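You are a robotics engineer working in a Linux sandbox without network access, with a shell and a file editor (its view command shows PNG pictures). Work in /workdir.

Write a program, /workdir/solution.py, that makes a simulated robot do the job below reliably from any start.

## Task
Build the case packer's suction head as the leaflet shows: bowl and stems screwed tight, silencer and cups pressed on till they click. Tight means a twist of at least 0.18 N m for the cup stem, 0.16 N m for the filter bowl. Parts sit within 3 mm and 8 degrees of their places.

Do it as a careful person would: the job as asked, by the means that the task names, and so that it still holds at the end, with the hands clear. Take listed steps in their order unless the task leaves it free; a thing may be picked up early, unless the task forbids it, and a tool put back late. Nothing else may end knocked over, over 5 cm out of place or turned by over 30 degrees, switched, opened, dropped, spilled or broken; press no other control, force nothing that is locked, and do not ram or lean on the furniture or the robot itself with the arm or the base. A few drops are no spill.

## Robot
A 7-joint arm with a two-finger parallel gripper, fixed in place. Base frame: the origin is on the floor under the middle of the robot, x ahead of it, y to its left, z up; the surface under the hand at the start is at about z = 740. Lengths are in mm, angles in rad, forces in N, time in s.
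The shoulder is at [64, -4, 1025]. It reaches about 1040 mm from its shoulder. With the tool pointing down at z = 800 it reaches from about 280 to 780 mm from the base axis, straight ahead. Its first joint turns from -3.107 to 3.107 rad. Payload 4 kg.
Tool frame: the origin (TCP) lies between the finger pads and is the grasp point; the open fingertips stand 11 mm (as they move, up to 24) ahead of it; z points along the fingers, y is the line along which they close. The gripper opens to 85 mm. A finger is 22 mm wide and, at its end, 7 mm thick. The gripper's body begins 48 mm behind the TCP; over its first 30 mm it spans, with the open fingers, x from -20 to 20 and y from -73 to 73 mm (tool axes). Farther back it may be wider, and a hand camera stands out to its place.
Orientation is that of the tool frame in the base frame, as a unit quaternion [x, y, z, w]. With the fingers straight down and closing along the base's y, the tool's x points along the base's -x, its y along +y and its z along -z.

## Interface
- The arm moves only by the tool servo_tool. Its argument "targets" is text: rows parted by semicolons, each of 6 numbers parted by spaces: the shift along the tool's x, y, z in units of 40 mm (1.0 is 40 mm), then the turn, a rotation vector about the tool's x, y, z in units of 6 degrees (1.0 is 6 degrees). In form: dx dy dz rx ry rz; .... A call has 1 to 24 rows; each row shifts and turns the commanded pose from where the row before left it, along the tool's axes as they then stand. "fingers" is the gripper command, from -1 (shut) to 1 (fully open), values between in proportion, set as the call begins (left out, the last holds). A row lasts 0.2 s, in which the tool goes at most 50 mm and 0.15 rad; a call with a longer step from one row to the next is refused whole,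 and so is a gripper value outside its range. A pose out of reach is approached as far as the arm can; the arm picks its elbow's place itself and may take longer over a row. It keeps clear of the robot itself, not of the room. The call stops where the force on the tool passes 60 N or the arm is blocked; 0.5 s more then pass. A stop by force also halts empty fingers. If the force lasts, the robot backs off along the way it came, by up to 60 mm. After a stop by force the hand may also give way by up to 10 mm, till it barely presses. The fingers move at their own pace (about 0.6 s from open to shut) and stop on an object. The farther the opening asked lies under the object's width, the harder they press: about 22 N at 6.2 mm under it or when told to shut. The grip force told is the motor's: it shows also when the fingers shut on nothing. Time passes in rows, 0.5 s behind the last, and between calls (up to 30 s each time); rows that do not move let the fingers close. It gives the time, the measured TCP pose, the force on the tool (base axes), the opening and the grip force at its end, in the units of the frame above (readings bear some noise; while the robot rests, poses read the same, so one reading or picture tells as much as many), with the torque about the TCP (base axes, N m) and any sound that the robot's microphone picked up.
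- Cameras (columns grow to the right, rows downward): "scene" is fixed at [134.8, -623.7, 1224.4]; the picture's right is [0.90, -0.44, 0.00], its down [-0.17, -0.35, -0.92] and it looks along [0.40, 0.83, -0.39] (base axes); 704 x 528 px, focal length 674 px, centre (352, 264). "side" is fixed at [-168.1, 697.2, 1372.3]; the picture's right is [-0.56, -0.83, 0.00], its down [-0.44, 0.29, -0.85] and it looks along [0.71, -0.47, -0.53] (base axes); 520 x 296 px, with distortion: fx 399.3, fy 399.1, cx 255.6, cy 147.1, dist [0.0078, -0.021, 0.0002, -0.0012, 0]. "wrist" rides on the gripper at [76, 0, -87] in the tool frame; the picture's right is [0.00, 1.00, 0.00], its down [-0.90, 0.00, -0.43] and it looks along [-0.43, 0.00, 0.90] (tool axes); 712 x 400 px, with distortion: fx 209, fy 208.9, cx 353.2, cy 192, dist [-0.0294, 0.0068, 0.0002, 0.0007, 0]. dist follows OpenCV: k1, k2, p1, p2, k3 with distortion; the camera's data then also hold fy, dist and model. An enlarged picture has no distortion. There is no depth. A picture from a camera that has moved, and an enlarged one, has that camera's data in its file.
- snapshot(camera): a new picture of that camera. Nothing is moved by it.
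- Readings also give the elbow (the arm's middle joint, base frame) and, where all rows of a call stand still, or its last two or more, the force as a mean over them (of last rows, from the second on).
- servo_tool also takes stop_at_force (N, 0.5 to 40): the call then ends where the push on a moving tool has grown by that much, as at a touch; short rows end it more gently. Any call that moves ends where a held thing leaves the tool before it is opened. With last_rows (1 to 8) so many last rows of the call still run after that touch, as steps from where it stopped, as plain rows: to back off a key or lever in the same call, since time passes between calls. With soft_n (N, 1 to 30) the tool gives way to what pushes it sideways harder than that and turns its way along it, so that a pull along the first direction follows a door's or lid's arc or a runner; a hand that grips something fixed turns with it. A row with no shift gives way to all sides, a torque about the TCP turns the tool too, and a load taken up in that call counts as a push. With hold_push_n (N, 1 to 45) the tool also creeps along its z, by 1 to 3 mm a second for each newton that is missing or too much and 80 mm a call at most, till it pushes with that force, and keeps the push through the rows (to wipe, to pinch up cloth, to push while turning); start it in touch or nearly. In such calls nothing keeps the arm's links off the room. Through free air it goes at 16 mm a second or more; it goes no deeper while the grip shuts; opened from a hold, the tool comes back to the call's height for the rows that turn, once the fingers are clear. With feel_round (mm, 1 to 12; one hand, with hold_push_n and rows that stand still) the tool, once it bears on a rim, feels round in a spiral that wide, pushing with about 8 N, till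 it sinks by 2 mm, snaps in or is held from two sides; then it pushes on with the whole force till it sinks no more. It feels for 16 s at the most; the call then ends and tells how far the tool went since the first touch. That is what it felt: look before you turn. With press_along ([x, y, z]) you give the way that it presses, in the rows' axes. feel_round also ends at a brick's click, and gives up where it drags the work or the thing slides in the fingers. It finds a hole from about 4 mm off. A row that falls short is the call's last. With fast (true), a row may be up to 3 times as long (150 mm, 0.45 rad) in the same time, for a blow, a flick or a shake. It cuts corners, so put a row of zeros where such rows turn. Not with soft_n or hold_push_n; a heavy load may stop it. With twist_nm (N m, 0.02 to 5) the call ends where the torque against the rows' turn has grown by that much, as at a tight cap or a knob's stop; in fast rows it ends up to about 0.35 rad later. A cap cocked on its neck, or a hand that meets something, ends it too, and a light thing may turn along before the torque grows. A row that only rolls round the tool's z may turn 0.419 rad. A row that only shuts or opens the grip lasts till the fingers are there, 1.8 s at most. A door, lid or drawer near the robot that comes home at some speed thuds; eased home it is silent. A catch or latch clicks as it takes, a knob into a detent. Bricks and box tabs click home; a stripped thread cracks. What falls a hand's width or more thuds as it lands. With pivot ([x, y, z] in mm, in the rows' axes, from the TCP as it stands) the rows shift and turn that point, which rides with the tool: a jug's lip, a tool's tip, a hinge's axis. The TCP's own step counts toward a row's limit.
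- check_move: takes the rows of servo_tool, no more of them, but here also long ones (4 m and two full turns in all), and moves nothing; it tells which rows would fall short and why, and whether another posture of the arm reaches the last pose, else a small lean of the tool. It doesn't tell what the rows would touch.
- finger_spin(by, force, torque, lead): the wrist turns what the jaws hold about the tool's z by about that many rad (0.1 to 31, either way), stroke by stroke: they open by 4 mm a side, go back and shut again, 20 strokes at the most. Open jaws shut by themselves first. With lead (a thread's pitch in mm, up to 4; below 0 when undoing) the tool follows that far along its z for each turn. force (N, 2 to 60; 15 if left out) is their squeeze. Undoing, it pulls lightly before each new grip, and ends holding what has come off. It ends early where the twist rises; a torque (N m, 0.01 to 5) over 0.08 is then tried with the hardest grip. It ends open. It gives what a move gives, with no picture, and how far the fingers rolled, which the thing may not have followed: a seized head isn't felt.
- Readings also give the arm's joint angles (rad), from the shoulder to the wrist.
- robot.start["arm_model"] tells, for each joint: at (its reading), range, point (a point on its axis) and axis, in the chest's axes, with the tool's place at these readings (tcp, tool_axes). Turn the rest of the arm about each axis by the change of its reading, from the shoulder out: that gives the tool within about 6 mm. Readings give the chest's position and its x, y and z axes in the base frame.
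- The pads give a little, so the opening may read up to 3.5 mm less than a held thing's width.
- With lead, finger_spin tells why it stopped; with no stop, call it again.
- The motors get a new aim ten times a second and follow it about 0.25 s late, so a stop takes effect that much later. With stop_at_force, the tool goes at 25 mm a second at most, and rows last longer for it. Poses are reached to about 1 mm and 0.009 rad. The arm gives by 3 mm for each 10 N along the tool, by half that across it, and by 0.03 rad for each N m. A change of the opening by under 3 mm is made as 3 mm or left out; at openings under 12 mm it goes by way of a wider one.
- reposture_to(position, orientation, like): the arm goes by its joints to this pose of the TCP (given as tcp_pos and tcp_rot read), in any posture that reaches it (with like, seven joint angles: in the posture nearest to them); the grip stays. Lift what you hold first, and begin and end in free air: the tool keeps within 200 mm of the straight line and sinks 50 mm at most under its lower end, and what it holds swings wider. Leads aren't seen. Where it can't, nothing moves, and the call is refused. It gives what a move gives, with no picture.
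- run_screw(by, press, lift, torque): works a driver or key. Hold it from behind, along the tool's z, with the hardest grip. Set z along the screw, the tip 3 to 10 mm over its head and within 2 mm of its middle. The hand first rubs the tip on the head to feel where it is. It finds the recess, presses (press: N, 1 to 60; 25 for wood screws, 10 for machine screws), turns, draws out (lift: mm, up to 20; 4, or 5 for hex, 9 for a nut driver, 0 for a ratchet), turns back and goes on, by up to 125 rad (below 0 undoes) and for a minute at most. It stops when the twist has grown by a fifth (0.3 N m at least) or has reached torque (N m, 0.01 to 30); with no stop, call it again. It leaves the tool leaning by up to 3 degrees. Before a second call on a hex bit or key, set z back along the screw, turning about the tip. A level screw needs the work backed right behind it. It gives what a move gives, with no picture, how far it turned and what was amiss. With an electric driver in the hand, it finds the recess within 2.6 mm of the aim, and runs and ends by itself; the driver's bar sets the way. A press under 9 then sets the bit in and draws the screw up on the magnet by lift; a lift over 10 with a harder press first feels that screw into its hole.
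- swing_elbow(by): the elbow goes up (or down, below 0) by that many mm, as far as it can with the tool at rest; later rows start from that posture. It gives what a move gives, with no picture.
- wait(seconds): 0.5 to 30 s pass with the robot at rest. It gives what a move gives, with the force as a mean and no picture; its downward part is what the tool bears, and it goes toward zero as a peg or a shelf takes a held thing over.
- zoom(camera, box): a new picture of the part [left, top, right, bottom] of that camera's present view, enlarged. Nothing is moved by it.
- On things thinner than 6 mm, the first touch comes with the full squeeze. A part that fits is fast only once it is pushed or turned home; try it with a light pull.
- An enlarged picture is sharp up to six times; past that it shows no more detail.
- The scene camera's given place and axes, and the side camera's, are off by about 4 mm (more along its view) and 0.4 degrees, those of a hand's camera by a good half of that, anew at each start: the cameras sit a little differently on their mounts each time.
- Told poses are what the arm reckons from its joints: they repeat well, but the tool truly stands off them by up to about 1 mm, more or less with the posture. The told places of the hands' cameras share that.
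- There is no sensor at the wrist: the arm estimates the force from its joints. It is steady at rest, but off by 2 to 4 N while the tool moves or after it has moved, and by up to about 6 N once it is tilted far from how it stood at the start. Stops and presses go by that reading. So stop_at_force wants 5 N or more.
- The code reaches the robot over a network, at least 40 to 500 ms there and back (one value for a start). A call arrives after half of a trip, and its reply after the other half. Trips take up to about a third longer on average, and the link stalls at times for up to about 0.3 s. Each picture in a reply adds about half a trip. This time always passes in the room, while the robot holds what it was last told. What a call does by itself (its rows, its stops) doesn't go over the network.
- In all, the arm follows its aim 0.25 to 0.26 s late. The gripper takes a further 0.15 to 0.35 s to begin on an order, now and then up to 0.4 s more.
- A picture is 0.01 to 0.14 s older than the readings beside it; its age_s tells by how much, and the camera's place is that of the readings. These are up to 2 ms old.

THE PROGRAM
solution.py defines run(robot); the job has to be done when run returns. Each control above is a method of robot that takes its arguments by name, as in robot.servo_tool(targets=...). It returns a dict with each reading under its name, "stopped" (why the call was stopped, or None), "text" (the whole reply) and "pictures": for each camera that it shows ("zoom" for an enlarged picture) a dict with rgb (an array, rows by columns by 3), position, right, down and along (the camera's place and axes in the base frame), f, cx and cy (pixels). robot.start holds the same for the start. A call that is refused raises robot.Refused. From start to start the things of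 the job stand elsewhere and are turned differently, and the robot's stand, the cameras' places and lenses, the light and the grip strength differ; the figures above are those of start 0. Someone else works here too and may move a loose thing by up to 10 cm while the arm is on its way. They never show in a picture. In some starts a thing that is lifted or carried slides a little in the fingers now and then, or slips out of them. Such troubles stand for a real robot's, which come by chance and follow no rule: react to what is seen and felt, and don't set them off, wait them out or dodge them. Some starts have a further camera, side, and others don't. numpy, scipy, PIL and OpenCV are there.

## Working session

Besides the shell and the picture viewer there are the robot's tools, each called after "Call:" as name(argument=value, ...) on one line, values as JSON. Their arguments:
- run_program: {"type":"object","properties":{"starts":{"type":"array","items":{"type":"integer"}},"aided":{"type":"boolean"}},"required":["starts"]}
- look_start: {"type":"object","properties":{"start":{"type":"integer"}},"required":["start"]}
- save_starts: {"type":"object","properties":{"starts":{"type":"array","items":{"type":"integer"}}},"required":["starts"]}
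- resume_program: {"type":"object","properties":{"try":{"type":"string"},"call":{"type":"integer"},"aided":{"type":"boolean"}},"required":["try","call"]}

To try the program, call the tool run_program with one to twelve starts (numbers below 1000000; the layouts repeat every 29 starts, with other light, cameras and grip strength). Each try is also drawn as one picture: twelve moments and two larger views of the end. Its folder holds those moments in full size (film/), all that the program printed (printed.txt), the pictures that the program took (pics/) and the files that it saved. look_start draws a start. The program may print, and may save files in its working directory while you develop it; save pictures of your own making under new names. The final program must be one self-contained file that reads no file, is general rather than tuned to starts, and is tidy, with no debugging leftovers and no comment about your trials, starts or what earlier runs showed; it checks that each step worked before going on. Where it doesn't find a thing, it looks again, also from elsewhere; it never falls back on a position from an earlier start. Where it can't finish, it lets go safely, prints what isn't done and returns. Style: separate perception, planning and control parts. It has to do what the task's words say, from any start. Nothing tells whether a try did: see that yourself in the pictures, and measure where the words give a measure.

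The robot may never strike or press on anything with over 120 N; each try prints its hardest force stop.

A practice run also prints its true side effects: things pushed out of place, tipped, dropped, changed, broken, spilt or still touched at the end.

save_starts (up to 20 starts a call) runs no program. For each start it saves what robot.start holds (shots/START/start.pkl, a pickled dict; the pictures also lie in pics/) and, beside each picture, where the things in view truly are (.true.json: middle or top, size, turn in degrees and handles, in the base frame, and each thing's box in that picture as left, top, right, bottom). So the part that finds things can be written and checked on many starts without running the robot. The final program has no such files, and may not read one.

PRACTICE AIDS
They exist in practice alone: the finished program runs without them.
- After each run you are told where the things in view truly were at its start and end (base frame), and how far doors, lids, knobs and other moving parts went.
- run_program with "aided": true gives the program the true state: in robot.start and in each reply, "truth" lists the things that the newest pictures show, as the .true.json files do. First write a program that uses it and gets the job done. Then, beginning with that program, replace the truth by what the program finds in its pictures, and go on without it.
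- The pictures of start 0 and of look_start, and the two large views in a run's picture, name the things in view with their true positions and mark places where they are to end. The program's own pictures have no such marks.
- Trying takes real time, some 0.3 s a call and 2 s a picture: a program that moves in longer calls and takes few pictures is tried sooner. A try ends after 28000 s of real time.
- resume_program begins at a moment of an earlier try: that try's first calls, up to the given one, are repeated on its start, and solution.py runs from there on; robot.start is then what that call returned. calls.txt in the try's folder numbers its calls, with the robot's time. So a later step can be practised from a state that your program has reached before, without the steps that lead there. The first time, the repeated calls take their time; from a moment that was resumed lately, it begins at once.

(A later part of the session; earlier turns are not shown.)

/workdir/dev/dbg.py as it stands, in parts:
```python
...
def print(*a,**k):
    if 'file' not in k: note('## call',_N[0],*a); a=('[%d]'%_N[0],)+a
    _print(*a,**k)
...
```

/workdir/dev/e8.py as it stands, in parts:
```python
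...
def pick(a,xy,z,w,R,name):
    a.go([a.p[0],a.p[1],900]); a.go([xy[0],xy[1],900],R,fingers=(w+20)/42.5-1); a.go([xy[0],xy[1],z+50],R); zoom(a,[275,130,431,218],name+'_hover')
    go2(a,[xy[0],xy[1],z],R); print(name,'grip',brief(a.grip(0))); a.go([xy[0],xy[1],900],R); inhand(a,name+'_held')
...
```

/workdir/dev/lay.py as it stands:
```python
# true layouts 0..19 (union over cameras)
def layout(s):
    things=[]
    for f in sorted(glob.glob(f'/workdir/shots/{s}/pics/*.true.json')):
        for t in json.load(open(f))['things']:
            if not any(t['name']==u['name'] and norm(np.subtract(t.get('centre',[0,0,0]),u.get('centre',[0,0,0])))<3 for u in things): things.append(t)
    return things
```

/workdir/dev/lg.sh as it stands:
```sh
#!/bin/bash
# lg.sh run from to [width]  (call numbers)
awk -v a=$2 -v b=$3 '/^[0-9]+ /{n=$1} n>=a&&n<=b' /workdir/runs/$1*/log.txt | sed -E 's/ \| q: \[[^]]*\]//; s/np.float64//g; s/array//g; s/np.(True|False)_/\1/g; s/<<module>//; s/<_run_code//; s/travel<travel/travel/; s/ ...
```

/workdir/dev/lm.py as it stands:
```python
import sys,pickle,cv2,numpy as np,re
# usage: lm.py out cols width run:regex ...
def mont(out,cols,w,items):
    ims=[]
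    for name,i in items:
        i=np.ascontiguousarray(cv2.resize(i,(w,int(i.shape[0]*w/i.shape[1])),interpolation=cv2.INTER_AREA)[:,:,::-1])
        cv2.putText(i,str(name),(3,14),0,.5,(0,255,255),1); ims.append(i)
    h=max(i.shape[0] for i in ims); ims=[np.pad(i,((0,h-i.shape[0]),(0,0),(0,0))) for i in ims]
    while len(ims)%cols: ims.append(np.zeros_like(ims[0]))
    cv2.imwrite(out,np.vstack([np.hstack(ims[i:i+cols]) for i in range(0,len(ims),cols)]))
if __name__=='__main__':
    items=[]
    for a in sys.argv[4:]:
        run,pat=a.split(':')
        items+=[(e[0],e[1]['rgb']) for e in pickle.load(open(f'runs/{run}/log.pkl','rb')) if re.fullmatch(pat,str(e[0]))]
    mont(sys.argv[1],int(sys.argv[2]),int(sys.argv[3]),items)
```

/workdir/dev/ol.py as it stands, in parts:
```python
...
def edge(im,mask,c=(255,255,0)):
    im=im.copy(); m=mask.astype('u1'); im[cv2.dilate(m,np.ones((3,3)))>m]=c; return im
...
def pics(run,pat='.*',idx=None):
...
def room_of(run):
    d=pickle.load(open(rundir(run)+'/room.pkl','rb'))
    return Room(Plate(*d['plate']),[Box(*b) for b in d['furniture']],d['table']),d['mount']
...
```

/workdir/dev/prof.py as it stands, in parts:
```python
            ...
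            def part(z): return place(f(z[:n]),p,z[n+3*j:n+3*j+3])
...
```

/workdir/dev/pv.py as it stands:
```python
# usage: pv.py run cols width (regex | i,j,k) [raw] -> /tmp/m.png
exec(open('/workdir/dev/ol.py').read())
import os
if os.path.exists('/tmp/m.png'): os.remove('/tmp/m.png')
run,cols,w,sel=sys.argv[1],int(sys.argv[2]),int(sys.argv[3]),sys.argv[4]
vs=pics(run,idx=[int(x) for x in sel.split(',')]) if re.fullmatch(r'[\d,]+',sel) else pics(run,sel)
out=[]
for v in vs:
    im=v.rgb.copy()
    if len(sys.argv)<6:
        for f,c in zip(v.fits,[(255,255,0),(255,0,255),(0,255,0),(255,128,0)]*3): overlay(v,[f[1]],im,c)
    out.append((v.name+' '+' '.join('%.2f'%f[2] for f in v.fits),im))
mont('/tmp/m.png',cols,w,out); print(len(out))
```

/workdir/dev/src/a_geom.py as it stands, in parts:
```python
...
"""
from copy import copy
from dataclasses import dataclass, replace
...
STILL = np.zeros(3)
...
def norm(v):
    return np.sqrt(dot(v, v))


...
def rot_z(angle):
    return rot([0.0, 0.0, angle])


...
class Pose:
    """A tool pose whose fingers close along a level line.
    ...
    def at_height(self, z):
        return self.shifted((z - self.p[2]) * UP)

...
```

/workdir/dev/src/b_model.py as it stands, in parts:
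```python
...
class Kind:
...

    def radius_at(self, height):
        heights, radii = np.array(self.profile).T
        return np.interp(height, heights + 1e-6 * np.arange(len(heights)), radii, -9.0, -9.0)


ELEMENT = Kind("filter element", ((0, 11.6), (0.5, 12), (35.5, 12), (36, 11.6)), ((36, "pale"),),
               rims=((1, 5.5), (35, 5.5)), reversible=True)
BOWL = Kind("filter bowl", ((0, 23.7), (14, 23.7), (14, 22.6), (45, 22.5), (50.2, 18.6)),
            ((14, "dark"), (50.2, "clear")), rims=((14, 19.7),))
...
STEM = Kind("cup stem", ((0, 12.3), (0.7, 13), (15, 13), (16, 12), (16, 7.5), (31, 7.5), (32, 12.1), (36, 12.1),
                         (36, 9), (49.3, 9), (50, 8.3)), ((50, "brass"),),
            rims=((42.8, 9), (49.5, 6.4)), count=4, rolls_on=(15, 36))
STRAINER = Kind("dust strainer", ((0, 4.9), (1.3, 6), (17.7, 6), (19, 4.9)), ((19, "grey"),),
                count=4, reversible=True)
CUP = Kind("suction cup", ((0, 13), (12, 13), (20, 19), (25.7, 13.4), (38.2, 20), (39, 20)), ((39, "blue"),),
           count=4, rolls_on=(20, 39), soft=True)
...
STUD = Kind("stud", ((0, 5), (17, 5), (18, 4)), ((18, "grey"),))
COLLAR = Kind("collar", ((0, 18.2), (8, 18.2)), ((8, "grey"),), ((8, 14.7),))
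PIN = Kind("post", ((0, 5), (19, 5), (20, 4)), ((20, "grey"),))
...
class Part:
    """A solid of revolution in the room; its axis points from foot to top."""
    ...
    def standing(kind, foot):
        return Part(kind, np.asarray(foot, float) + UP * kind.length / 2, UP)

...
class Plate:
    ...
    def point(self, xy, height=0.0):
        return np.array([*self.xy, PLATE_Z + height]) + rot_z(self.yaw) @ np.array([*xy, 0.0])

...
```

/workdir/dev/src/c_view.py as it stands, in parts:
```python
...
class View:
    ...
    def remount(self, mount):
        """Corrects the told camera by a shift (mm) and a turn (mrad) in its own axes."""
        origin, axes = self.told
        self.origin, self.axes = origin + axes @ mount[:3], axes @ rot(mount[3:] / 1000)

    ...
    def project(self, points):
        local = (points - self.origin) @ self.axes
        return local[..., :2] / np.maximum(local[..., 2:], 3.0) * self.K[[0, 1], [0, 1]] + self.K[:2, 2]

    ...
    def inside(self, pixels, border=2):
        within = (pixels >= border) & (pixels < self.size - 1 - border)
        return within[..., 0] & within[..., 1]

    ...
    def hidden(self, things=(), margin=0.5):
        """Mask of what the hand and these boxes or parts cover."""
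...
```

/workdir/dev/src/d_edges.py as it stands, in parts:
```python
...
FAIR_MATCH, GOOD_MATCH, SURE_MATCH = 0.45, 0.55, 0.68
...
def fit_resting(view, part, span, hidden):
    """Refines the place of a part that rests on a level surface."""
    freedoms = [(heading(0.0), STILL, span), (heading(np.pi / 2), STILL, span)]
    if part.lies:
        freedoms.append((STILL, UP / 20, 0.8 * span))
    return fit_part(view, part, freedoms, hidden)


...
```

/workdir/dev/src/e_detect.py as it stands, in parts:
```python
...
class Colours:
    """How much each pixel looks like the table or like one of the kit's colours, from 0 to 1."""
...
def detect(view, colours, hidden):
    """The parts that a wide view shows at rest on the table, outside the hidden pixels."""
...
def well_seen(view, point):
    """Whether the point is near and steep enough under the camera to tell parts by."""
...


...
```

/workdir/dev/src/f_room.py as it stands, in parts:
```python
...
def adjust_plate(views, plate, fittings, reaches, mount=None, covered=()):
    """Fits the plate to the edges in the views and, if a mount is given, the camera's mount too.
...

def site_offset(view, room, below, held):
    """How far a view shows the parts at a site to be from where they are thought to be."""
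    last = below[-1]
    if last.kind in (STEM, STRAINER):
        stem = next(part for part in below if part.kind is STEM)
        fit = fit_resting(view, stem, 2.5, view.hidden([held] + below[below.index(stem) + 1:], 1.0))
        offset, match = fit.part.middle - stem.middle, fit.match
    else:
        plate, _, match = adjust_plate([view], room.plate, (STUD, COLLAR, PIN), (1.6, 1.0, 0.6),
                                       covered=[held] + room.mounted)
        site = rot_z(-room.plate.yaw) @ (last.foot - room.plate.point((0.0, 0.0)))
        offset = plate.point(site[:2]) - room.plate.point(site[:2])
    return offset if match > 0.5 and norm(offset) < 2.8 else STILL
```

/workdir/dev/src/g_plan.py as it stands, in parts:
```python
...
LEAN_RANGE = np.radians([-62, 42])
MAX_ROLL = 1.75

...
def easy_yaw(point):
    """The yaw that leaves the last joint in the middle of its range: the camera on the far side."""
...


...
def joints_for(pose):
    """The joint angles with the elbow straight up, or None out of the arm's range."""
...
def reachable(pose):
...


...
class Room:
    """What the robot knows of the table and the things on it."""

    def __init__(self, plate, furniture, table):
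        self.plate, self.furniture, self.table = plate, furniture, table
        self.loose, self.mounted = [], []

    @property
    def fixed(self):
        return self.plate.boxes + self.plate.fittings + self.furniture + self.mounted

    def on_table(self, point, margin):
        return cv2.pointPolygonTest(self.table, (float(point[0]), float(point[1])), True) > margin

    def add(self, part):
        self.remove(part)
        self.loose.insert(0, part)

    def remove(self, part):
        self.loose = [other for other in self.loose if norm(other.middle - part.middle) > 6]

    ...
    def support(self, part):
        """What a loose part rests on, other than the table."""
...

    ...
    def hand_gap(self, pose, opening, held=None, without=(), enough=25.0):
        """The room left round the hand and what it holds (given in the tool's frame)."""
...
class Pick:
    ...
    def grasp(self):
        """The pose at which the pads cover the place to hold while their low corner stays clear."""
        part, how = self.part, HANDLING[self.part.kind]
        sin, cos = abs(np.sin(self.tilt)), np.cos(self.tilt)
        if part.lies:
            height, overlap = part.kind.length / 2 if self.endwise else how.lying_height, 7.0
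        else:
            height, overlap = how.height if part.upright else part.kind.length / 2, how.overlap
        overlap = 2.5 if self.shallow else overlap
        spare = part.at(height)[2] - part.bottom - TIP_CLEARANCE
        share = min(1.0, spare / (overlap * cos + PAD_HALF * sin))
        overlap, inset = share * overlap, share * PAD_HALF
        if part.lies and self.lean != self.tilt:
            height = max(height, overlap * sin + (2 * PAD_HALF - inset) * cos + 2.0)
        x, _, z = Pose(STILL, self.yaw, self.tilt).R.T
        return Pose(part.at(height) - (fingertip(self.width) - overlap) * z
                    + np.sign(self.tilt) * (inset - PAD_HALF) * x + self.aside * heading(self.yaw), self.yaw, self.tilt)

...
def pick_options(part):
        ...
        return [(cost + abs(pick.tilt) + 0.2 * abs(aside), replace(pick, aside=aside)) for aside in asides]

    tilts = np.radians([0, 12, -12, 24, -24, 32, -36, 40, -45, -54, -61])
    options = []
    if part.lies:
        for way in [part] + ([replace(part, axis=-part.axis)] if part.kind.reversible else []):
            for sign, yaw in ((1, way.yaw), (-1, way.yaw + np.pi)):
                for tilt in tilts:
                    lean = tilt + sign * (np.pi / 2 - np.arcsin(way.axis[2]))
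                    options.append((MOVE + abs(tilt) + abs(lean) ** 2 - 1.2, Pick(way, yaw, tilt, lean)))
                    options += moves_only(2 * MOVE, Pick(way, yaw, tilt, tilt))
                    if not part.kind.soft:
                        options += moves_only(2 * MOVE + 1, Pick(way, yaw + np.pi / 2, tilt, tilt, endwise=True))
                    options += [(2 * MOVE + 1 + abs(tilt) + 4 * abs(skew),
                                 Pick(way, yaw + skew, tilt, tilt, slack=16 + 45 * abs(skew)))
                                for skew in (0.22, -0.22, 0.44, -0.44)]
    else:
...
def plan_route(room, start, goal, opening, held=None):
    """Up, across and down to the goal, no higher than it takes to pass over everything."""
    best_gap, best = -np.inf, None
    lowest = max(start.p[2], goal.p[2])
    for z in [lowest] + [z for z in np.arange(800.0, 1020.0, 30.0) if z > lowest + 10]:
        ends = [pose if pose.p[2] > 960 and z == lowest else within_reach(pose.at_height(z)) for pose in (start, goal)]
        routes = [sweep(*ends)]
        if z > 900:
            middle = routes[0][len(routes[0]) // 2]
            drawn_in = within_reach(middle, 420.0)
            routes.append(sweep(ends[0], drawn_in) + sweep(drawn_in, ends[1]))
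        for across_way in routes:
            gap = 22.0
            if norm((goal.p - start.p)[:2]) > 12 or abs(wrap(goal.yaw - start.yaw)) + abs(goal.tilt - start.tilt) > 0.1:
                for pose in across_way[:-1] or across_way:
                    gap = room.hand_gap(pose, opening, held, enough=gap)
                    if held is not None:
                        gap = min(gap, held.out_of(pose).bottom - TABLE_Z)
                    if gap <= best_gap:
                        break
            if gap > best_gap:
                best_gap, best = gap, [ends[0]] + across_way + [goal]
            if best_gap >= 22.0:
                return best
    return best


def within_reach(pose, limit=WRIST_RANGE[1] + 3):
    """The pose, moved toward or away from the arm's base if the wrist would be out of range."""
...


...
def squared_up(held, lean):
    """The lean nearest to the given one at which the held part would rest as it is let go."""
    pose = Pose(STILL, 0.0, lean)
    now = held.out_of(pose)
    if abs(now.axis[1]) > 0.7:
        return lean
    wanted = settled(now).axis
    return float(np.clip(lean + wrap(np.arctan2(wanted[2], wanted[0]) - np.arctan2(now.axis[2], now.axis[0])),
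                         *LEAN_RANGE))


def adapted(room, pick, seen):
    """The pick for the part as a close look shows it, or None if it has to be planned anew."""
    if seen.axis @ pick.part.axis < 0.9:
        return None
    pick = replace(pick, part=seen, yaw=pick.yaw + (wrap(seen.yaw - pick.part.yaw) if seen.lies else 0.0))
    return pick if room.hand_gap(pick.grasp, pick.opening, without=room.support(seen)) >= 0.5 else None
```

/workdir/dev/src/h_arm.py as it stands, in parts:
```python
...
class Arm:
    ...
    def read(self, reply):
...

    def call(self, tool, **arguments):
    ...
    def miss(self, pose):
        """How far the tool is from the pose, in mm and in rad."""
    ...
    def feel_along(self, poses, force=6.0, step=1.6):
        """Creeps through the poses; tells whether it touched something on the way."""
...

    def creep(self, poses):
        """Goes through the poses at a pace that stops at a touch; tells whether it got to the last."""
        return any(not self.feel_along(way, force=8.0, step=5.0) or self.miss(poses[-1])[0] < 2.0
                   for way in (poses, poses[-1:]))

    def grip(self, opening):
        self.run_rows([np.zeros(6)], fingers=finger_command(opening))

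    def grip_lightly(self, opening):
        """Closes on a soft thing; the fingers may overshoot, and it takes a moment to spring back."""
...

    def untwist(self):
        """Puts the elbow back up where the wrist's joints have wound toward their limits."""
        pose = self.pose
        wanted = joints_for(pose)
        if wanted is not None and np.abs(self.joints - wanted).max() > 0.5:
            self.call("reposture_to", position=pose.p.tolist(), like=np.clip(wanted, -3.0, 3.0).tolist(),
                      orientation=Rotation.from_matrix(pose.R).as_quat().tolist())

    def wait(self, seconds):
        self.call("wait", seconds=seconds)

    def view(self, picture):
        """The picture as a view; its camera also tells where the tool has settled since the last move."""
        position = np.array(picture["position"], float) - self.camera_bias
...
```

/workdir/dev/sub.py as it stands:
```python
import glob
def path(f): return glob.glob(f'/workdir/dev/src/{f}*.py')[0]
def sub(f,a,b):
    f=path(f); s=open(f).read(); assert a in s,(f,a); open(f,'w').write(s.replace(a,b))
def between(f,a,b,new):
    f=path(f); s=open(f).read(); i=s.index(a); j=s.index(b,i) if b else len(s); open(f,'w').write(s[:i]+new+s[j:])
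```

```bash
cd /workdir; cat > /tmp/p.py <<'E'
exec(open('/workdir/dev/sub.py').read())
between('f','def site_offset',None,'''def site_offset(view, room, below, held):
    """How far a view shows the parts at a site to be from where they are thought to be."""
    mark = next((part for part in below if part.kind is STEM), below[-1])
    if mark.kind is not STEM:
        plate, _, match = adjust_plate([view], room.plate, (STUD, COLLAR, PIN), (1.6, 1.0, 0.6),
                                       covered=[held] + room.mounted)
        site = rot_z(-room.plate.yaw) @ (mark.foot - room.plate.point((0.0, 0.0)))
        offset = plate.point(site[:2]) - room.plate.point(site[:2])
        if match > GOOD_MATCH and norm(offset) < 3.0:
            return offset
    fit = fit_resting(view, mark, 2.5, view.hidden([held] + below[below.index(mark) + 1:], 1.0))
    offset = fit.part.middle - mark.middle
    return offset if fit.match > FAIR_MATCH and norm(offset) < 3.0 else STILL


''')
between('h','    def creep','    def grip(','''    def creep(self, poses):
        """Goes through the poses at a pace that stops at a touch; tells whether it got to the last."""
        for way in (poses, poses[-1:]):
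            touched = self.feel_along(way, force=8.0, step=5.0)
            if self.miss(poses[-1])[0] < (2.0 if touched else 4.0):
                return True
        return False

''')
between('h','    def untwist','    def wait','''    def untwist(self):
        """Puts the elbow back up where the arm's joints have wound toward their limits."""
        plain = joints_for(self.pose)
        if plain is not None and np.abs(self.joints - plain).max() < 0.5:
            return
        for z in (980.0, 1010.0, 1040.0, 1000.0):
            pose = within_reach(Pose(self.p, easy_yaw(self.p)).at_height(z), 640.0)
            with suppress(OutOfReach):
                self.call("reposture_to", position=pose.p.tolist(), like=joints_for(pose).tolist(),
                          orientation=Rotation.from_matrix(pose.R).as_quat().tolist())
                return

''')
sub('a','from copy import copy','from contextlib import suppress\nfrom copy import copy')
sub('b','''    def radius_at(self, height):''','''    @property
    def flat(self):
        """Whether it falls on its face by itself when it is let go at a slant."""
        return self.length < self.radius

    def radius_at(self, height):''')
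sub('g','''        if part.lies and self.lean != self.tilt:''','''        if part.lies and self.lean != self.tilt and not part.kind.flat:''')
sub('g','''                    lean = tilt + sign * (np.pi / 2 - np.arcsin(way.axis[2]))''','''                    lean = tilt + sign * (TOPPLING_SLANT if part.kind.flat else np.pi / 2 - np.arcsin(way.axis[2]))''')
sub('g','''MAX_ROLL = 1.75''','''TOPPLING_SLANT = 0.86
MAX_ROLL = 1.75''')
sub('g','''    if abs(now.axis[1]) > 0.7:
        return lean''','''    if abs(now.axis[1]) > 0.7 or held.kind.flat:
        return lean''')
sub('g','''    return pick if room.hand_gap(pick.grasp, pick.opening, without=room.support(seen)) >= 0.5 else None''','''    clear = room.hand_gap(pick.grasp, pick.opening, without=room.support(seen)) >= 0.5
    return pick if clear and reachable(pick.grasp) and reachable(pick.standoff) else None''')
sub('g','''    lowest = max(start.p[2], goal.p[2])
    for z in [lowest] + [z for z in np.arange(800.0, 1020.0, 30.0) if z > lowest + 10]:
        ends = [pose if pose.p[2] > 960 and z == lowest else within_reach(pose.at_height(z)) for pose in (start, goal)]
''','''    for z in [goal.p[2]] + [z for z in np.arange(800.0, 1020.0, 30.0) if z > goal.p[2] + 10]:
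        ends = [pose if pose.p[2] >= z else within_reach(pose.at_height(z)) for pose in (start, goal)]
''')
E
python3 /tmp/p.py; tail -5 dev/src/f_room.py; head -5 dev/src/g_plan.py;  head -8 dev/src/h_arm.py; dev/lg.sh 024_start11 96 112 190 | grep -v "^ fit"; dev/lg.sh 024_start17 366 392 190; dev/lg.sh 024_start16 172 182 190
```

```text
    fit = fit_resting(view, mark, 2.5, view.hidden([held] + below[below.index(mark) + 1:], 1.0))
    offset = fit.part.middle - mark.middle
    return offset if fit.match > FAIR_MATCH and norm(offset) < 3.0 else STILL


# ======================================================================================
# Planning
# ======================================================================================


# ======================================================================================
# Control
# ======================================================================================


class Setback(Exception):
    """A step did not work out, but may be tried again."""

96 servo grip<release {'fingers': -0.29 'n': 1} 246.5 | [594.8 -245.8 799.2] | F: [0.4 2.7 2.3] | w: 29.9 | g: 0.0
97 servo let_go<set_down {'n': 2} 247.5 | [570.9 -234.7 821.2] | F: [1.7 1.1 0.3] | w: 29.9 | g: 0.0
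 choose silencer [ 610. -253. 759.] up roll 0 tilt 0 lean 0 end 0 slack 16 aside 0
98 servo travel<close_in {'fingers': -0.2 'n': 9} 251.4 | [609.8 -252.5 817.4] | F: [0.1 0.2 0.7] | w: 34.0 | g: 0.0
99 zoom close_in<fetch pic 33 
100 servo creep<reach {saf: 8.0 'n': 8} 253.6 | [609.1 -254.1 798.7] | F: [0.9 1.3 3.0] | w: 34.0 | g: 0.3 | stopped in row 7 FORCE
101 servo creep<reach {saf: 8.0 'n': 4} 254.8 | [610.2 -253.9 798.6] | F: [0.6 0.8 3.3] | w: 34.0 | g: 0.0 | stopped in row 3 FORCE
102 servo reach<grasp {'n': 1} 255.6 | [607.0 -252.4 814.6] | F: [0.9 1.6 0.2] | w: 34.0 | g: 0.1
## call 102 Setback: the fingers met something.
103 wait wait<resume {'seconds': 2.0} 258.1 | [607.1 -252.9 815.7] | F: [1.0 1.5 1.1] | w: 34.0 | g: 0.2
104 servo travel<look_from {'fingers': 1.0 'n': 8} 260.4 | [577.8 -256.0 911.1] | F: [-1.8 3.1 0.3] | w: 85.2 | g: 0.1
105 snapshot look_from<look_around pic 34 
106 servo travel<look_from {'fingers': 1.0 'n': 10} 263.3 | [591.3 -228.1 911.2] | F: [-0.9 -0.6 1.3] | w: 85.2 | g: 0.1
107 snapshot look_from<look_around pic 35 
 update_parts cup [ 615. -223. 760.] up; cup [ 699. -131. 760.] up; cup [ 509. -329. 760.] up; silencer [ 610. -253. 759.] up; cup [ 781. -281. 760.] up; strainer [704. -54. 750.] up; strain
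 choose silencer [ 610. -253. 759.] up roll -68 tilt 12 lean 12 end 0 slack 16 aside -7
108 servo travel<close_in {'fingers': -0.2 'n': 9} 267.3 | [606.8 -270.1 816.2] | F: [0.6 2.6 -0.4] | w: 34.3 | g: 0.0
109 zoom close_in<fetch pic 36 
110 servo creep<reach {saf: 8.0 'n': 8} 269.7 | [607.1 -263.0 779.1] | F: [-1.4 2.4 2.2] | w: 34.3 | g: 0.0
111 servo grip<grasp {'fingers': -1.0 'n': 1} 270.9 | [607.0 -263.2 779.1] | F: [-0.6 1.9 1.4] | w: 18.0 | g: 22.1
112 servo take<fetch {'n': 2} 271.8 | [604.9 -270.8 815.8] | F: [-0.2 2.5 0.8] | w: 18.0 | g: 22.0
366 servo confirm<fasten {'n': 2} 1161.3 | [637.4 112.1 902.7] | F: [0.8 2.0 -0.3] | w: 20.8 | g: 0.1
367 zoom examine<confirm pic 105 
 fit strainer 2 at [637.92 111.75 848.12] d_tool [ 0.02 -0.12 3.18] turn 0.0 match 0.89 seen 1.00
 examine rise 0.8
 work_through DONE strainer (-88.0 -43.0) t=1161 real=1073
 choose cup [575. -83. 760.] up roll 0 tilt 0 lean 0 end 0 slack 16 aside 0
368 servo travel<close_in {'fingers': 0.32 'n': 7} 1163.9 | [575.7 -83.3 813.8] | F: [-0.1 1.9 1.1] | w: 56.8 | g: 0.2
369 zoom close_in<fetch pic 106 
 fit cup 2 at [574.83 -84.75 759.5 ] d_tool [0.23 2.18 0. ] turn 0.0 match 0.99 seen 1.00
 fit cup 2 at [574.56 -84.72 759.5 ] d_tool [-0.27 0.01 -0. ] turn 0.0 match 0.21 seen 1.00
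370 servo creep<reach {saf: 8.0 'n': 6} 1166.1 | [575.3 -84.5 786.7] | F: [-0.4 0.5 -0.1] | w: 56.8 | g: 0.1
371 servo grip<grip_lightly {'fingers': -0.15 'n': 1} 1167.3 | [575.2 -84.5 788.1] | F: [0.0 0.8 2.6] | w: 36.0 | g: 1.4
372 wait wait<grip_lightly {'seconds': 2.0} 1169.9 | [575.5 -84.5 787.2] | F: [0.8 0.6 2.5] | w: 36.0 | g: 1.0
373 servo take<fetch {'n': 2} 1170.9 | [574.7 -85.1 815.0] | F: [0.5 0.7 -0.3] | w: 36.0 | g: 1.3
374 zoom measure_held<take pic 107 
 fit cup 2 at [574.22 -85.33 787.09] d_tool [ 0.42 0.67 -0. ] turn 0.0 match 0.81 seen 0.78
 fit cup 3 at [573.84 -85.07 785.73] d_tool [0. 0.47 1.36] turn 1.0 match 0.85 seen 0.78
 measure_held True held [-0.25 0.61 27.7 ] [ 0. 0. -1.]
375 servo travel<align {'n': 14} 1175.3 | [552.1 287.6 960.1] | F: [0.9 1.6 -0.1] | w: 36.0 | g: 1.8
376 zoom align pic 108 
 fit cup 2 at [553.87 288.49 932.05] d_tool [ 2.25 -0.16 -0. ] turn 0.0 match 0.57 seen 0.78
 fit cup 3 at [551.92 287.36 926.03] d_tool [-0.02 -0.16 6.01] turn 1.2 match 0.89 seen 0.81
 fit cup 4 at [552.62 287.77 928.17] d_tool [ 0.8 -0.16 3.87] turn 1.3 match 0.92 seen 0.79
 measure_held False held [-0.27 0.45 33.71] [ 0.02 0. -1. ]
## call 376 Setback: the cup has moved in the fingers.
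377 wait wait<resume {'seconds': 2.0} 1178.3 | [552.0 287.7 959.7] | F: [0.2 1.4 -0.7] | w: 36.4 | g: 1.8
378 servo grip<set_down {'fingers': -1.0 'n': 1} 1180.8 | [551.3 288.7 959.3] | F: [0.9 0.8 -0.8] | w: 25.6 | g: 36.7
379 servo travel<set_down {'n': 7} 1183.4 | [412.3 254.1 823.2] | F: [-0.1 0.9 1.0] | w: 25.6 | g: 36.7
380 zoom measure_held<set_down pic 109 
 fit cup 2 at [412.54 255.22 789.46] d_tool [ 0.57 -1. -0. ] turn 0.0 match 0.93 seen 0.80
 fit cup 3 at [412.1 254.87 788.66] d_tool [-0.02 -0.98 0.79] turn 0.9 match 0.90 seen 0.81
 measure_held True held [ 0.3 -0.36 33.71] [ 0.02 0. -1. ]
381 servo creep<set_down {saf: 8.0 'n': 5} 1185.3 | [413.4 252.8 801.8] | F: [-0.3 1.4 1.7] | w: 25.6 | g: 36.3
382 servo set_down<resume {saf: 6.0 'n': 23} 1188.0 | [413.5 252.9 794.5] | F: [-0.1 2.6 1.1] | w: 25.6 | g: 36.7 | stopped in row 11 FORCE
383 servo grip<release {'fingers': 0.22 'n': 1} 1189.5 | [413.6 252.9 794.5] | F: [0.3 2.7 0.6] | w: 51.6 | g: 0.1
384 servo let_go<set_down {'n': 1} 1190.2 | [413.7 252.0 813.8] | F: [0.7 1.1 -0.7] | w: 51.6 | g: 0.0
385 servo travel<revisit {'fingers': 0.41 'n': 8} 1192.5 | [551.4 287.9 939.9] | F: [0.5 0.9 0.5] | w: 60.8 | g: 0.1
386 zoom examine<revisit pic 110 
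 fit cup 2 at [550.48 289.13 873.02] d_tool [-0.02 -1.61 -8.87] turn 0.0 match 0.14 seen 1.00
 examine None
 choose cup [414. 254. 760.] up roll 0 tilt 0 lean 0 end 0 slack 16 aside 0
387 servo travel<close_in {'fingers': 0.32 'n': 7} 1195.2 | [413.9 254.2 815.3] | F: [-0.7 -0.7 -0.2] | w: 56.8 | g: 0.0
388 zoom close_in<fetch pic 111 
 fit cup 2 at [414.58 253.02 759.5 ] d_tool [-0.1 0.9 -0. ] turn 0.0 match 0.99 seen 1.00
 fit cup 2 at [414.28 252.84 759.5 ] d_tool [-0.34 -0.03 -0. ] turn 0.0 match 0.23 seen 1.00
389 servo creep<reach {saf: 8.0 'n': 7} 1197.6 | [415.3 252.6 786.6] | F: [0.1 1.8 0.1] | w: 56.8 | g: 0.0
390 servo grip<grip_lightly {'fingers': -0.15 'n': 1} 1198.8 | [415.3 252.7 786.8] | F: [0.0 1.2 0.0] | w: 36.0 | g: 1.1
391 wait wait<grip_lightly {'seconds': 2.0} 1201.4 | [415.3 252.7 786.8] | F: [0.2 1.2 0.0] | w: 36.0 | g: 0.9
392 servo take<fetch {'n': 2} 1202.4 | [414.2 253.7 814.7] | F: [0.9 1.3 -0.7] | w: 36.0 | g: 0.7
172 zoom examine<confirm pic 54 
 fit ring 2 at [637.92 -62.38 792.32] d_tool [-0.01 0.18 3.68] turn 0.0 match 0.88 seen 1.00
 examine rise 0.3
 work_through DONE ring (88.0 -43.0) t=402 real=435
 choose ring [613. 318. 744.] up roll 0 tilt 0 lean 0 end 0 slack 16 aside 0
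173 servo travel<close_in {'fingers': -0.06 'n': 11} 405.7 | [615.1 318.9 788.4] | F: [-0.5 1.1 0.7] | w: 39.6 | g: 0.1
174 zoom close_in<fetch pic 55 
 fit ring 2 at [612.59 317.57 744. ] d_tool [-0.75 -0.16 0. ] turn 0.0 match 0.99 seen 1.00
175 servo creep<reach {saf: 8.0 'n': 6} 407.8 | [613.0 317.6 764.9] | F: [0.7 -0.2 1.2] | w: 39.6 | g: 0.1
176 servo grip<grasp {'fingers': -1.0 'n': 1} 409.0 | [613.1 317.6 765.1] | F: [0.7 -0.2 1.3] | w: 23.8 | g: 43.5
177 servo take<fetch {'n': 1} 409.8 | [612.4 317.0 786.1] | F: [0.8 0.0 0.4] | w: 23.8 | g: 43.6
178 zoom measure_held<take pic 56 
 fit ring 2 at [612.37 317.05 765.69] d_tool [ 0.55 -0.12 -0. ] turn 0.0 match 0.99 seen 0.79
 fit ring 3 at [611.89 316.78 764.86] d_tool [-0. -0.13 0.84] turn 2.0 match 0.98 seen 0.79
 measure_held True held [ 0. -0.12 21.1 ] [ 0. 0. -1.]
179 servo travel<align {'n': 18} 414.6 | [550.6 -238.1 870.2] | F: [0.5 0.1 0.2] | w: 22.7 | g: 43.7
180 zoom align pic 57 
 fit ring 2 at [ 548.92 -240.12 849.21] d_tool [-2.48 0.37 -0. ] turn 0.0 match 0.63 seen 0.78
 fit ring 3 at [ 550.2 -237.95 852.49] d_tool [-0.02 -0.09 -3.3 ] turn 0.0 match 0.99 seen 0.77
 fit ring 4 at [ 549.85 -238.33 851.76] d_tool [-0.52 -0.1 -2.57] turn 1.2 match 0.99 seen 0.75
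 measure_held False held [-0.01 -0.22 17.8 ] [ 0. -0. -1.]
## call 180 Setback: the ring has moved in the fingers.
181 wait wait<resume {'seconds': 2.0} 417.9 | [550.2 -238.2 869.9] | F: [0.1 -0.5 0.4] | w: 22.7 | g: 44.5
182 servo travel<set_down {'n': 15} 422.5 | [315.1 -269.1 791.4] | F: [1.3 0.2 -0.2] | w: 22.7 | g: 43.5
```

```bash
cd /workdir; grep -a "update_parts" runs/024_start11/log.txt | head -2 | sed 's/  */ /g' | cut -c1-800; cat > /tmp/b.py <<'E'
exec(open('/workdir/dev/ol.py').read()); exec(open('/workdir/dev/lay.py').read())
print([(t['name'][-5:],t['centre']) for t in layout(11) if t['centre'][1]<-100])
E
python3 /tmp/b.py; dev/lg.sh 024_start11 84 97 190 | grep -v "^ fit"; python3 dev/pv.py 024_start11 2 600 31,32,33,34 raw
```

```text
 update_parts strainer [ 493. -171. 750.] up; cup [ 700. -131. 760.] up; cup [ 508. -328. 760.] up; element [592. 436. 758.] up; stem [405. 87. 753.] yaw-80; ring [511. 77. 744.] up; ring [482. 3. 744.] up; strainer [417. -0. 750.] up; stem [437. 352. 753.] yaw0; ring [569. 313. 744.] up; bowl [753. 271. 765.] up; stem [508. 296. 753.] yaw-80; cup [ 783. -282. 760.] up; silencer [ 655. -342. 749.] yaw-60; strainer [ 418. -429. 750.] up; strainer [704. -54. 750.] up; ring [615. 198. 744.] up; stem [650. 259. 753.] yaw-40 (2.4s)
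 update_parts cup [ 615. -223. 760.] up; cup [ 699. -131. 760.] up; cup [ 509. -329. 760.] up; silencer [ 610. -253. 759.] up; cup [ 781. -281. 760.] up; strainer [704. -54. 750.] up; strainer [ 491. -172. 750.] up; strainer [ 419. -433. 750.] up; ring [481. 1. 744.] up; stem [405. 87. 753.] yaw-80; ring [511. 77. 744.] up; strainer [417. -0. 750.] up; stem [437. 352. 753.] yaw0; ring [569. 313. 744.] up; stem [508. 296. 753.] yaw-80; ring [615. 198. 744.] up; stem [650. 259. 753.] yaw-40 (0.4s)
[('ainer', [492.0, -172.0, 749.0]), ('ainer', [418.0, -431.0, 749.0]), ('n cup', [782.0, -283.0, 759.0]), ('n cup', [507.0, -329.0, 759.0]), ('n cup', [615.0, -221.0, 759.0])]
84 servo grip<release {'fingers': -0.29 'n': 1} 228.7 | [371.0 -188.4 764.8] | F: [0.1 0.7 2.3] | w: 29.6 | g: 0.0
85 servo let_go<set_down {'n': 2} 229.6 | [370.7 -188.5 794.7] | F: [0.9 0.6 1.4] | w: 29.6 | g: 0.1
 choose silencer [ 371. -189. 749.] yaw-31 roll -0 tilt 40 lean -50 end 0 slack 16 aside 0
86 servo travel<close_in {'fingers': -0.2 'n': 8} 231.8 | [399.4 -206.6 795.3] | F: [1.0 3.8 1.2] | w: 33.7 | g: 0.0
87 zoom close_in<fetch pic 30 
88 servo creep<reach {saf: 8.0 'n': 9} 234.6 | [381.4 -189.9 766.5] | F: [1.5 3.3 2.0] | w: 33.7 | g: 0.1
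89 servo grip<grasp {'fingers': -1.0 'n': 1} 235.8 | [381.4 -189.9 766.5] | F: [1.5 3.3 2.0] | w: 17.7 | g: 21.9
90 servo take<fetch {'n': 2} 236.9 | [401.6 -201.7 795.5] | F: [0.4 4.3 0.9] | w: 17.7 | g: 22.1
91 zoom measure_held<take pic 31 
 measure_held True held [ 1.34 0.32 20.52] [ 0.77 0. -0.64]
92 servo travel<set_down {'n': 14} 241.9 | [594.3 -245.4 802.0] | F: [-0.5 0.2 3.3] | w: 17.7 | g: 21.3
93 zoom measure_held<set_down pic 32 
 measure_held True held [ 1.42 0.39 20.52] [ 0.77 0. -0.64]
94 servo creep<set_down {saf: 8.0 'n': 5} 243.4 | [594.0 -245.1 800.1] | F: [-0.5 1.5 2.1] | w: 17.7 | g: 21.7 | stopped in row 3 FORCE
95 servo creep<set_down {saf: 8.0 'n': 5} 244.6 | [595.1 -245.8 799.6] | F: [-0.1 2.9 3.2] | w: 17.7 | g: 21.7 | stopped in row 3 FORCE
96 servo grip<release {'fingers': -0.29 'n': 1} 246.5 | [594.8 -245.8 799.2] | F: [0.4 2.7 2.3] | w: 29.9 | g: 0.0
97 servo let_go<set_down {'n': 2} 247.5 | [570.9 -234.7 821.2] | F: [1.7 1.1 0.3] | w: 29.9 | g: 0.0
 choose silencer [ 610. -253. 759.] up roll 0 tilt 0 lean 0 end 0 slack 16 aside 0
4
```

View /tmp/m.png

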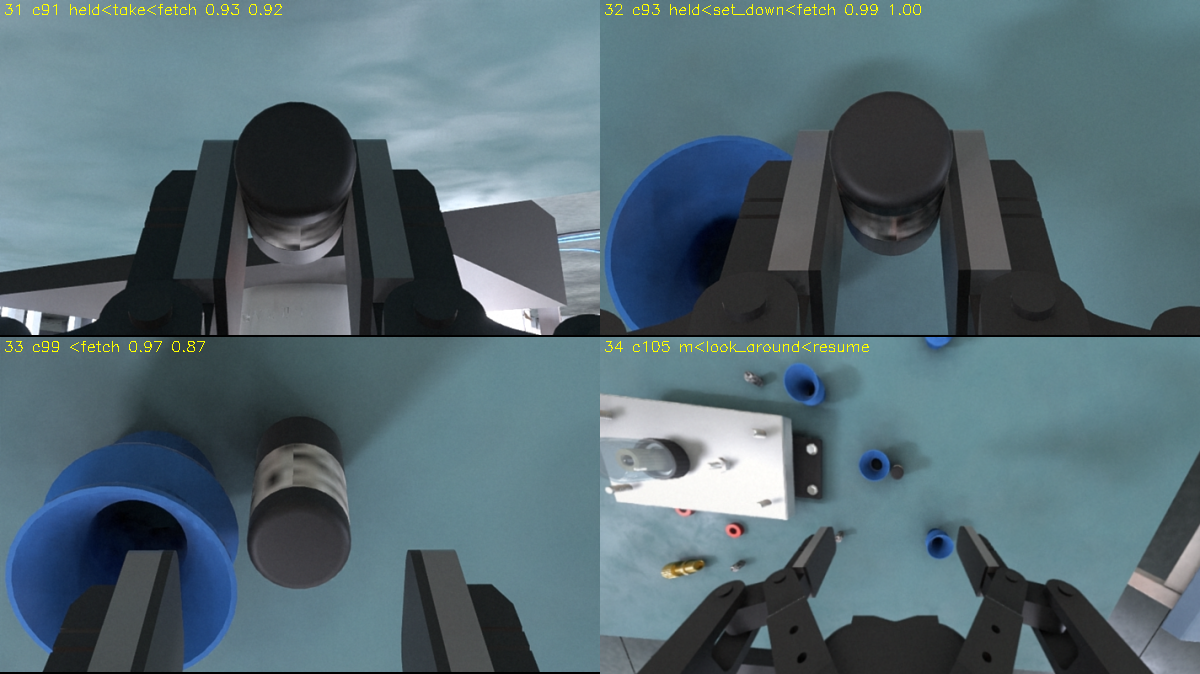

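```bash
cd /workdir; for r in runs/024_start* runs/020_start*; do echo -n "$r: "; grep -a "update_parts" $r/log.txt | head -1 | grep -oE "(cup|stem|ring|strainer|bowl|element|silencer) \[" | sort | uniq -c | awk '{printf "%s %s  ", $1,$2; n+=$1} END{print " total",n}'; done; for r in runs/024_start*; do echo "$r nudges $(grep -ac '^   nudge True' $r/log.txt) snaps $(grep -ac 'heard: snap\|pic [0-9]* snap' $r/log.txt) presses $(grep -ac 'press<click' $r/log.txt) feel $(grep -ac 'press<insert' $r/log.txt) spins $(grep -ac 'spin<screw' $r/log.txt) lookaround $(grep -ac 'snapshot look_from<look_around' $r/log.txt) t=$(grep -a DONE $r/log.txt | tail -1 | grep -oE 't=[0-9]+ real=[0-9]+')"; done
```

```text
runs/024_start10: 1 bowl  4 cup  1 element  4 ring  1 silencer  4 stem  4 strainer   total 19
runs/024_start11: 1 bowl  3 cup  1 element  4 ring  1 silencer  4 stem  4 strainer   total 18
runs/024_start12: 1 bowl  4 cup  4 ring  1 silencer  4 stem  5 strainer   total 19
runs/024_start13: 1 bowl  4 cup  2 element  4 ring  1 silencer  4 stem  4 strainer   total 20
runs/024_start14: 4 cup  1 element  4 ring  1 silencer  3 stem  5 strainer   total 18
runs/024_start15: 1 bowl  4 cup  1 element  4 ring  1 silencer  4 stem  5 strainer   total 20
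runs/024_start16: 1 bowl  4 cup  1 element  3 ring  1 silencer  4 stem  3 strainer   total 17
runs/024_start17: 1 bowl  4 cup  1 element  4 ring  1 silencer  4 stem  4 strainer   total 19
runs/024_start6: 4 cup  1 element  4 ring  1 silencer  4 stem  5 strainer   total 19
runs/024_start7: 4 cup  2 element  4 ring  1 silencer  4 stem  6 strainer   total 21
runs/024_start8: 1 bowl  3 cup  1 element  4 ring  1 silencer  4 stem  5 strainer   total 19
runs/024_start9: 1 bowl  4 cup  1 element  4 ring  1 silencer  4 stem  4 strainer   total 19
runs/020_start4: 1 bowl  4 cup  1 element  4 ring  1 silencer  4 stem  4 strainer   total 19
runs/020_start5: 4 cup  1 element  4 ring  1 silencer  4 stem  5 strainer   total 19
runs/020_start6: 1 bowl  4 cup  1 element  4 ring  1 silencer  4 stem  4 strainer   total 19
runs/020_start7: 4 cup  1 element  4 ring  1 silencer  4 stem  3 strainer   total 17
runs/020_start8: 1 bowl  3 cup  1 element  4 ring  1 silencer  4 stem  5 strainer   total 19
runs/020_start9: 1 bowl  4 cup  1 element  4 ring  1 silencer  4 stem  4 strainer   total 19
runs/024_start10 nudges 5 snaps 5 presses 5 feel 0 spins 10 lookaround 0 t=t=1452 real=1263
runs/024_start11 nudges 0 snaps 5 presses 6 feel 0 spins 16 lookaround 6 t=t=1747 real=1531
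runs/024_start12 nudges 0 snaps 5 presses 6 feel 0 spins 10 lookaround 0 t=t=1601 real=1372
runs/024_start13 nudges 0 snaps 5 presses 8 feel 2 spins 10 lookaround 2 t=t=1491 real=1313
runs/024_start14 nudges 0 snaps 5 presses 5 feel 1 spins 11 lookaround 4 t=t=1614 real=1547
runs/024_start15 nudges 0 snaps 5 presses 5 feel 2 spins 10 lookaround 2 t=t=1502 real=1293
runs/024_start16 nudges 2 snaps 5 presses 6 feel 0 spins 10 lookaround 6 t=t=1643 real=1492
runs/024_start17 nudges 0 snaps 5 presses 5 feel 0 spins 10 lookaround 0 t=t=1358 real=1262
runs/024_start6 nudges 0 snaps 5 presses 6 feel 2 spins 10 lookaround 16 t=t=1669 real=1544
runs/024_start7 nudges 0 snaps 5 presses 6 feel 0 spins 17 lookaround 2 t=t=1866 real=1680
runs/024_start8 nudges 0 snaps 1 presses 1 feel 0 spins 2 lookaround 0 t=t=412 real=439
runs/024_start9 nudges 0 snaps 5 presses 8 feel 0 spins 10 lookaround 0 t=t=1353 real=1215
```

```bash
cd /workdir; for s in 6 7 12 14; do echo "== $s"; awk '/DONE filter bowl/{exit} {print}' runs/024_start$s/log.txt | grep -a "update_parts\|choose \|DONE" | grep -av "^[0-9]" | sed -E 's/; (cup|stem|ring) \[[^]]*\] [a-zA-Z0-9-]+//g; s/  +/ /g' | cut -c1-330; done;  cat > /tmp/b.py <<'E'
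exec(open('/workdir/dev/ol.py').read()); exec(open('/workdir/dev/lay.py').read())
for s in (6,7,12,14): print(s,[(t['name'][-5:],t['centre'][:2]) for t in layout(s) if t['name'][-3:] in('ner','ent','owl')])
E
python3 /tmp/b.py
```

```text
== 6
 update_parts ring [599. 386. 744.] up; element [728. -35. 758.] up; strainer [ 560. -173. 750.] up; strainer [715. -80. 750.] up; strainer [ 547. -350. 750.] up; strainer [ 473. -312. 750.] up; silencer [730. 112. 749.] yaw-40; strainer [527. 230. 746.] yaw120 (9.7s)
 choose element [728. -35. 758.] up roll -30 tilt 0 lean 0 end 0 slack 16 aside 0 (0.4s)
 work_through DONE filter element (28.0, 0.0) t=74 real=118 (27.9s)
 update_parts ring [599. 387. 744.] up; strainer [ 560. -173. 750.] up; strainer [715. -80. 750.] up; strainer [ 473. -312. 749.] up; strainer [ 548. -350. 750.] up; silencer [731. 112. 749.] yaw-40; strainer [527. 229. 746.] yaw120 (5.7s)
 update_parts ring [664. 413. 744.] up; strainer [ 561. -173. 750.] up; strainer [716. -78. 750.] up; strainer [ 548. -351. 750.] up; strainer [ 471. -313. 749.] up; silencer [729. 114. 749.] yaw-40; bowl [516. 223. 765.] up (4.8s)
 choose bowl [516. 223. 765.] up roll 0 tilt 0 lean 0 end 0 slack 16 aside 0 (175.0s)
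== 7
 update_parts ring [775. 3. 744.] up; element [468. 238. 758.] up; strainer [ 745. -168. 749.] up; strainer [ 487. -239. 750.] up; silencer [ 671. -625. 749.] yaw-120; strainer [ 487. -496. 750.] up; strainer [933. 440. 750.] up; strainer [536. 14. 746.] yaw80; strainer [948. 465. 750.] up; element [939. 418. 752.] yaw80 (12.6s)
 choose element [468. 238. 758.] up roll 0 tilt 0 lean 0 end 0 slack 16 aside 0 (0.3s)
 update_parts stem [535. 319. 753.] yaw160; element [418. 221. 758.] up; strainer [561. -49. 746.] yaw0; strainer [561. 25. 746.] yaw160; strainer [ 745. -168. 749.] up; strainer [ 487. -239. 750.] up; silencer [ 671. -625. 749.] yaw-120; strainer [ 487. -496. 750.] up; strainer [933. 440. 750.] up; strainer [948. 465. 750.] up;
 choose element [418. 221. 758.] up roll 0 tilt 0 lean 0 end 0 slack 16 aside 0 (1.0s)
 work_through DONE filter element (28.0, 0.0) t=89 real=126 (46.3s)
 update_parts ring [775. 3. 744.] up; strainer [ 487. -240. 750.] up; strainer [ 745. -167. 750.] up; silencer [ 672. -625. 749.] yaw-120; strainer [ 487. -497. 750.] up; strainer [932. 439. 750.] up; element [937. 417. 752.] yaw80; strainer [948. 463. 750.] up (4.5s)
 update_parts ring [622. 271. 744.] up; strainer [ 486. -240. 750.] up; strainer [ 489. -497. 750.] up; strainer [ 745. -166. 750.] up; strainer [ 535. -434. 750.] up; bowl [552. 10. 765.] up; silencer [ 672. -626. 749.] yaw-120; element [935. 428. 758.] up (6.4s)
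 choose bowl [552. 10. 765.] up roll 0 tilt 0 lean 0 end 0 slack 16 aside 0 (182.2s)
== 12
 update_parts cup [ 440. -220. 760.] up; strainer [ 704. -243. 750.] up; strainer [ 716. -410. 749.] up; strainer [ 710. -195. 749.] up; strainer [ 587. -265. 750.] up; silencer [ 784. -344. 749.] yaw60; bowl [449. 460. 765.] up; strainer [648. 249. 746.] yaw40 (9.7s)
 update_parts strainer [ 703. -243. 750.] up; strainer [ 710. -195. 750.] up; strainer [ 716. -410. 750.] up; strainer [ 587. -264. 750.] up; silencer [ 785. -344. 749.] yaw60; bowl [448. 459. 765.] up; strainer [655. 269. 750.] up; strainer [648. 249. 746.] yaw40 (3.6s)
 update_parts ring [553. 150. 744.] up; element [651. 244. 758.] up; strainer [ 709. -194. 749.] up; strainer [ 703. -242. 750.] up; strainer [ 587. -265. 750.] up; strainer [ 716. -411. 750.] up; silencer [ 785. -344. 749.] yaw60; bowl [448. 457. 765.] up (5.1s)
 choose element [651. 244. 758.] up roll 0 tilt 0 lean 0 end 0 slack 16 aside 0 (157.9s)
 work_through DONE filter element (28.0, 0.0) t=218 real=277 (182.1s)
 choose bowl [448. 457. 765.] up roll 0 tilt 0 lean 0 end 0 slack 16 aside 0 (0.2s)
== 14
 update_parts cup [ 392. -103. 760.] up; element [460. -41. 758.] up; silencer [417. 39. 749.] yaw100; strainer [ 659. -265. 750.] up; strainer [695. 44. 750.] up; strainer [662. 166. 750.] up; strainer [ 615. -171. 750.] up; strainer [629. 264. 746.] yaw40 (6.6s)
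 choose element [460. -41. 758.] up roll 0 tilt 0 lean 0 end 0 slack 16 aside 0 (0.1s)
 work_through DONE filter element (28.0, 0.0) t=78 real=111 (28.7s)
 update_parts cup [ 392. -102. 760.] up; silencer [416. 38. 749.] yaw100; strainer [ 660. -266. 750.] up; strainer [695. 45. 750.] up; strainer [662. 166. 750.] up; strainer [ 616. -171. 750.] up (3.9s)
 update_parts cup [ 392. -103. 759.] up; strainer [663. 169. 749.] up; strainer [695. 46. 750.] up; strainer [ 617. -168. 750.] up; strainer [ 661. -264. 750.] up; silencer [416. 39. 749.] yaw100; bowl [538. 166. 765.] up (5.0s)
 choose bowl [538. 166. 765.] up roll -15 tilt 0 lean 0 end 0 slack 16 aside 0 (195.2s)
6 [('ainer', [470.0, -313.0]), ('ainer', [714.0, -80.0]), ('ainer', [546.0, -351.0]), ('ainer', [558.0, -175.0]), ('ement', [727.0, -35.0])]
7 [('ainer', [535.0, -435.0]), ('ainer', [488.0, -496.0]), ('ainer', [486.0, -241.0]), ('ement', [467.0, 236.0])]
12 [('ainer', [717.0, -409.0]), ('ainer', [588.0, -264.0]), ('ainer', [704.0, -242.0]), ('ainer', [711.0, -193.0]), ('ement', [652.0, 244.0])]
14 [('ainer', [660.0, -264.0]), ('ainer', [662.0, 168.0]), ('ainer', [617.0, -169.0]), ('ement', [460.0, -42.0])]
```

```bash
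cd /workdir; cat > /tmp/a.py <<'E'
exec(open('/workdir/dev/ol.py').read())
out=[]
for run,kind,xy in (('024_start6',BOWL,(516,223)),('024_start7',BOWL,(552,10)),('024_start14',BOWL,(538,166)),('024_start12',ELEMENT,(651,244)),('024_start11',CUP,(615,-221)),('024_start7',STRAINER,(535,-435))):
    room,mount=room_of(run); part=Part.standing(kind,(*xy,740)); n=0
    for v in pics(run,idx=range(11)):
        v.remount(mount)
        if well_seen(v,part.middle) and v.inside(v.project(part.middle)):
            c=Colours(v); hidden=c.hand|v.hidden(room.fixed,3.5)
            f=[s for s in detect(v,c,hidden) if norm((s.part.middle-part.middle)[:2])<35]
            u=v.project(part.middle).astype(int); im=np.pad(edge(v.rgb,hidden),((50,50),(50,50),(0,0)))[u[1]:u[1]+100,u[0]:u[0]+100]
            m=np.pad((c.something*255).astype('u1'),50)[u[1]:u[1]+100,u[0]:u[0]+100]
            out.append(('%s v%d '%(run[9:],v.i)+' '.join('%s%.2f'%(s.part.kind.name.split()[-1][:4],s.quality) for s in f),np.hstack([im,np.dstack([m]*3)])))
mont('/tmp/m.png',5,320,out)
E
python3 /tmp/a.py
```

```text
(no output)
```

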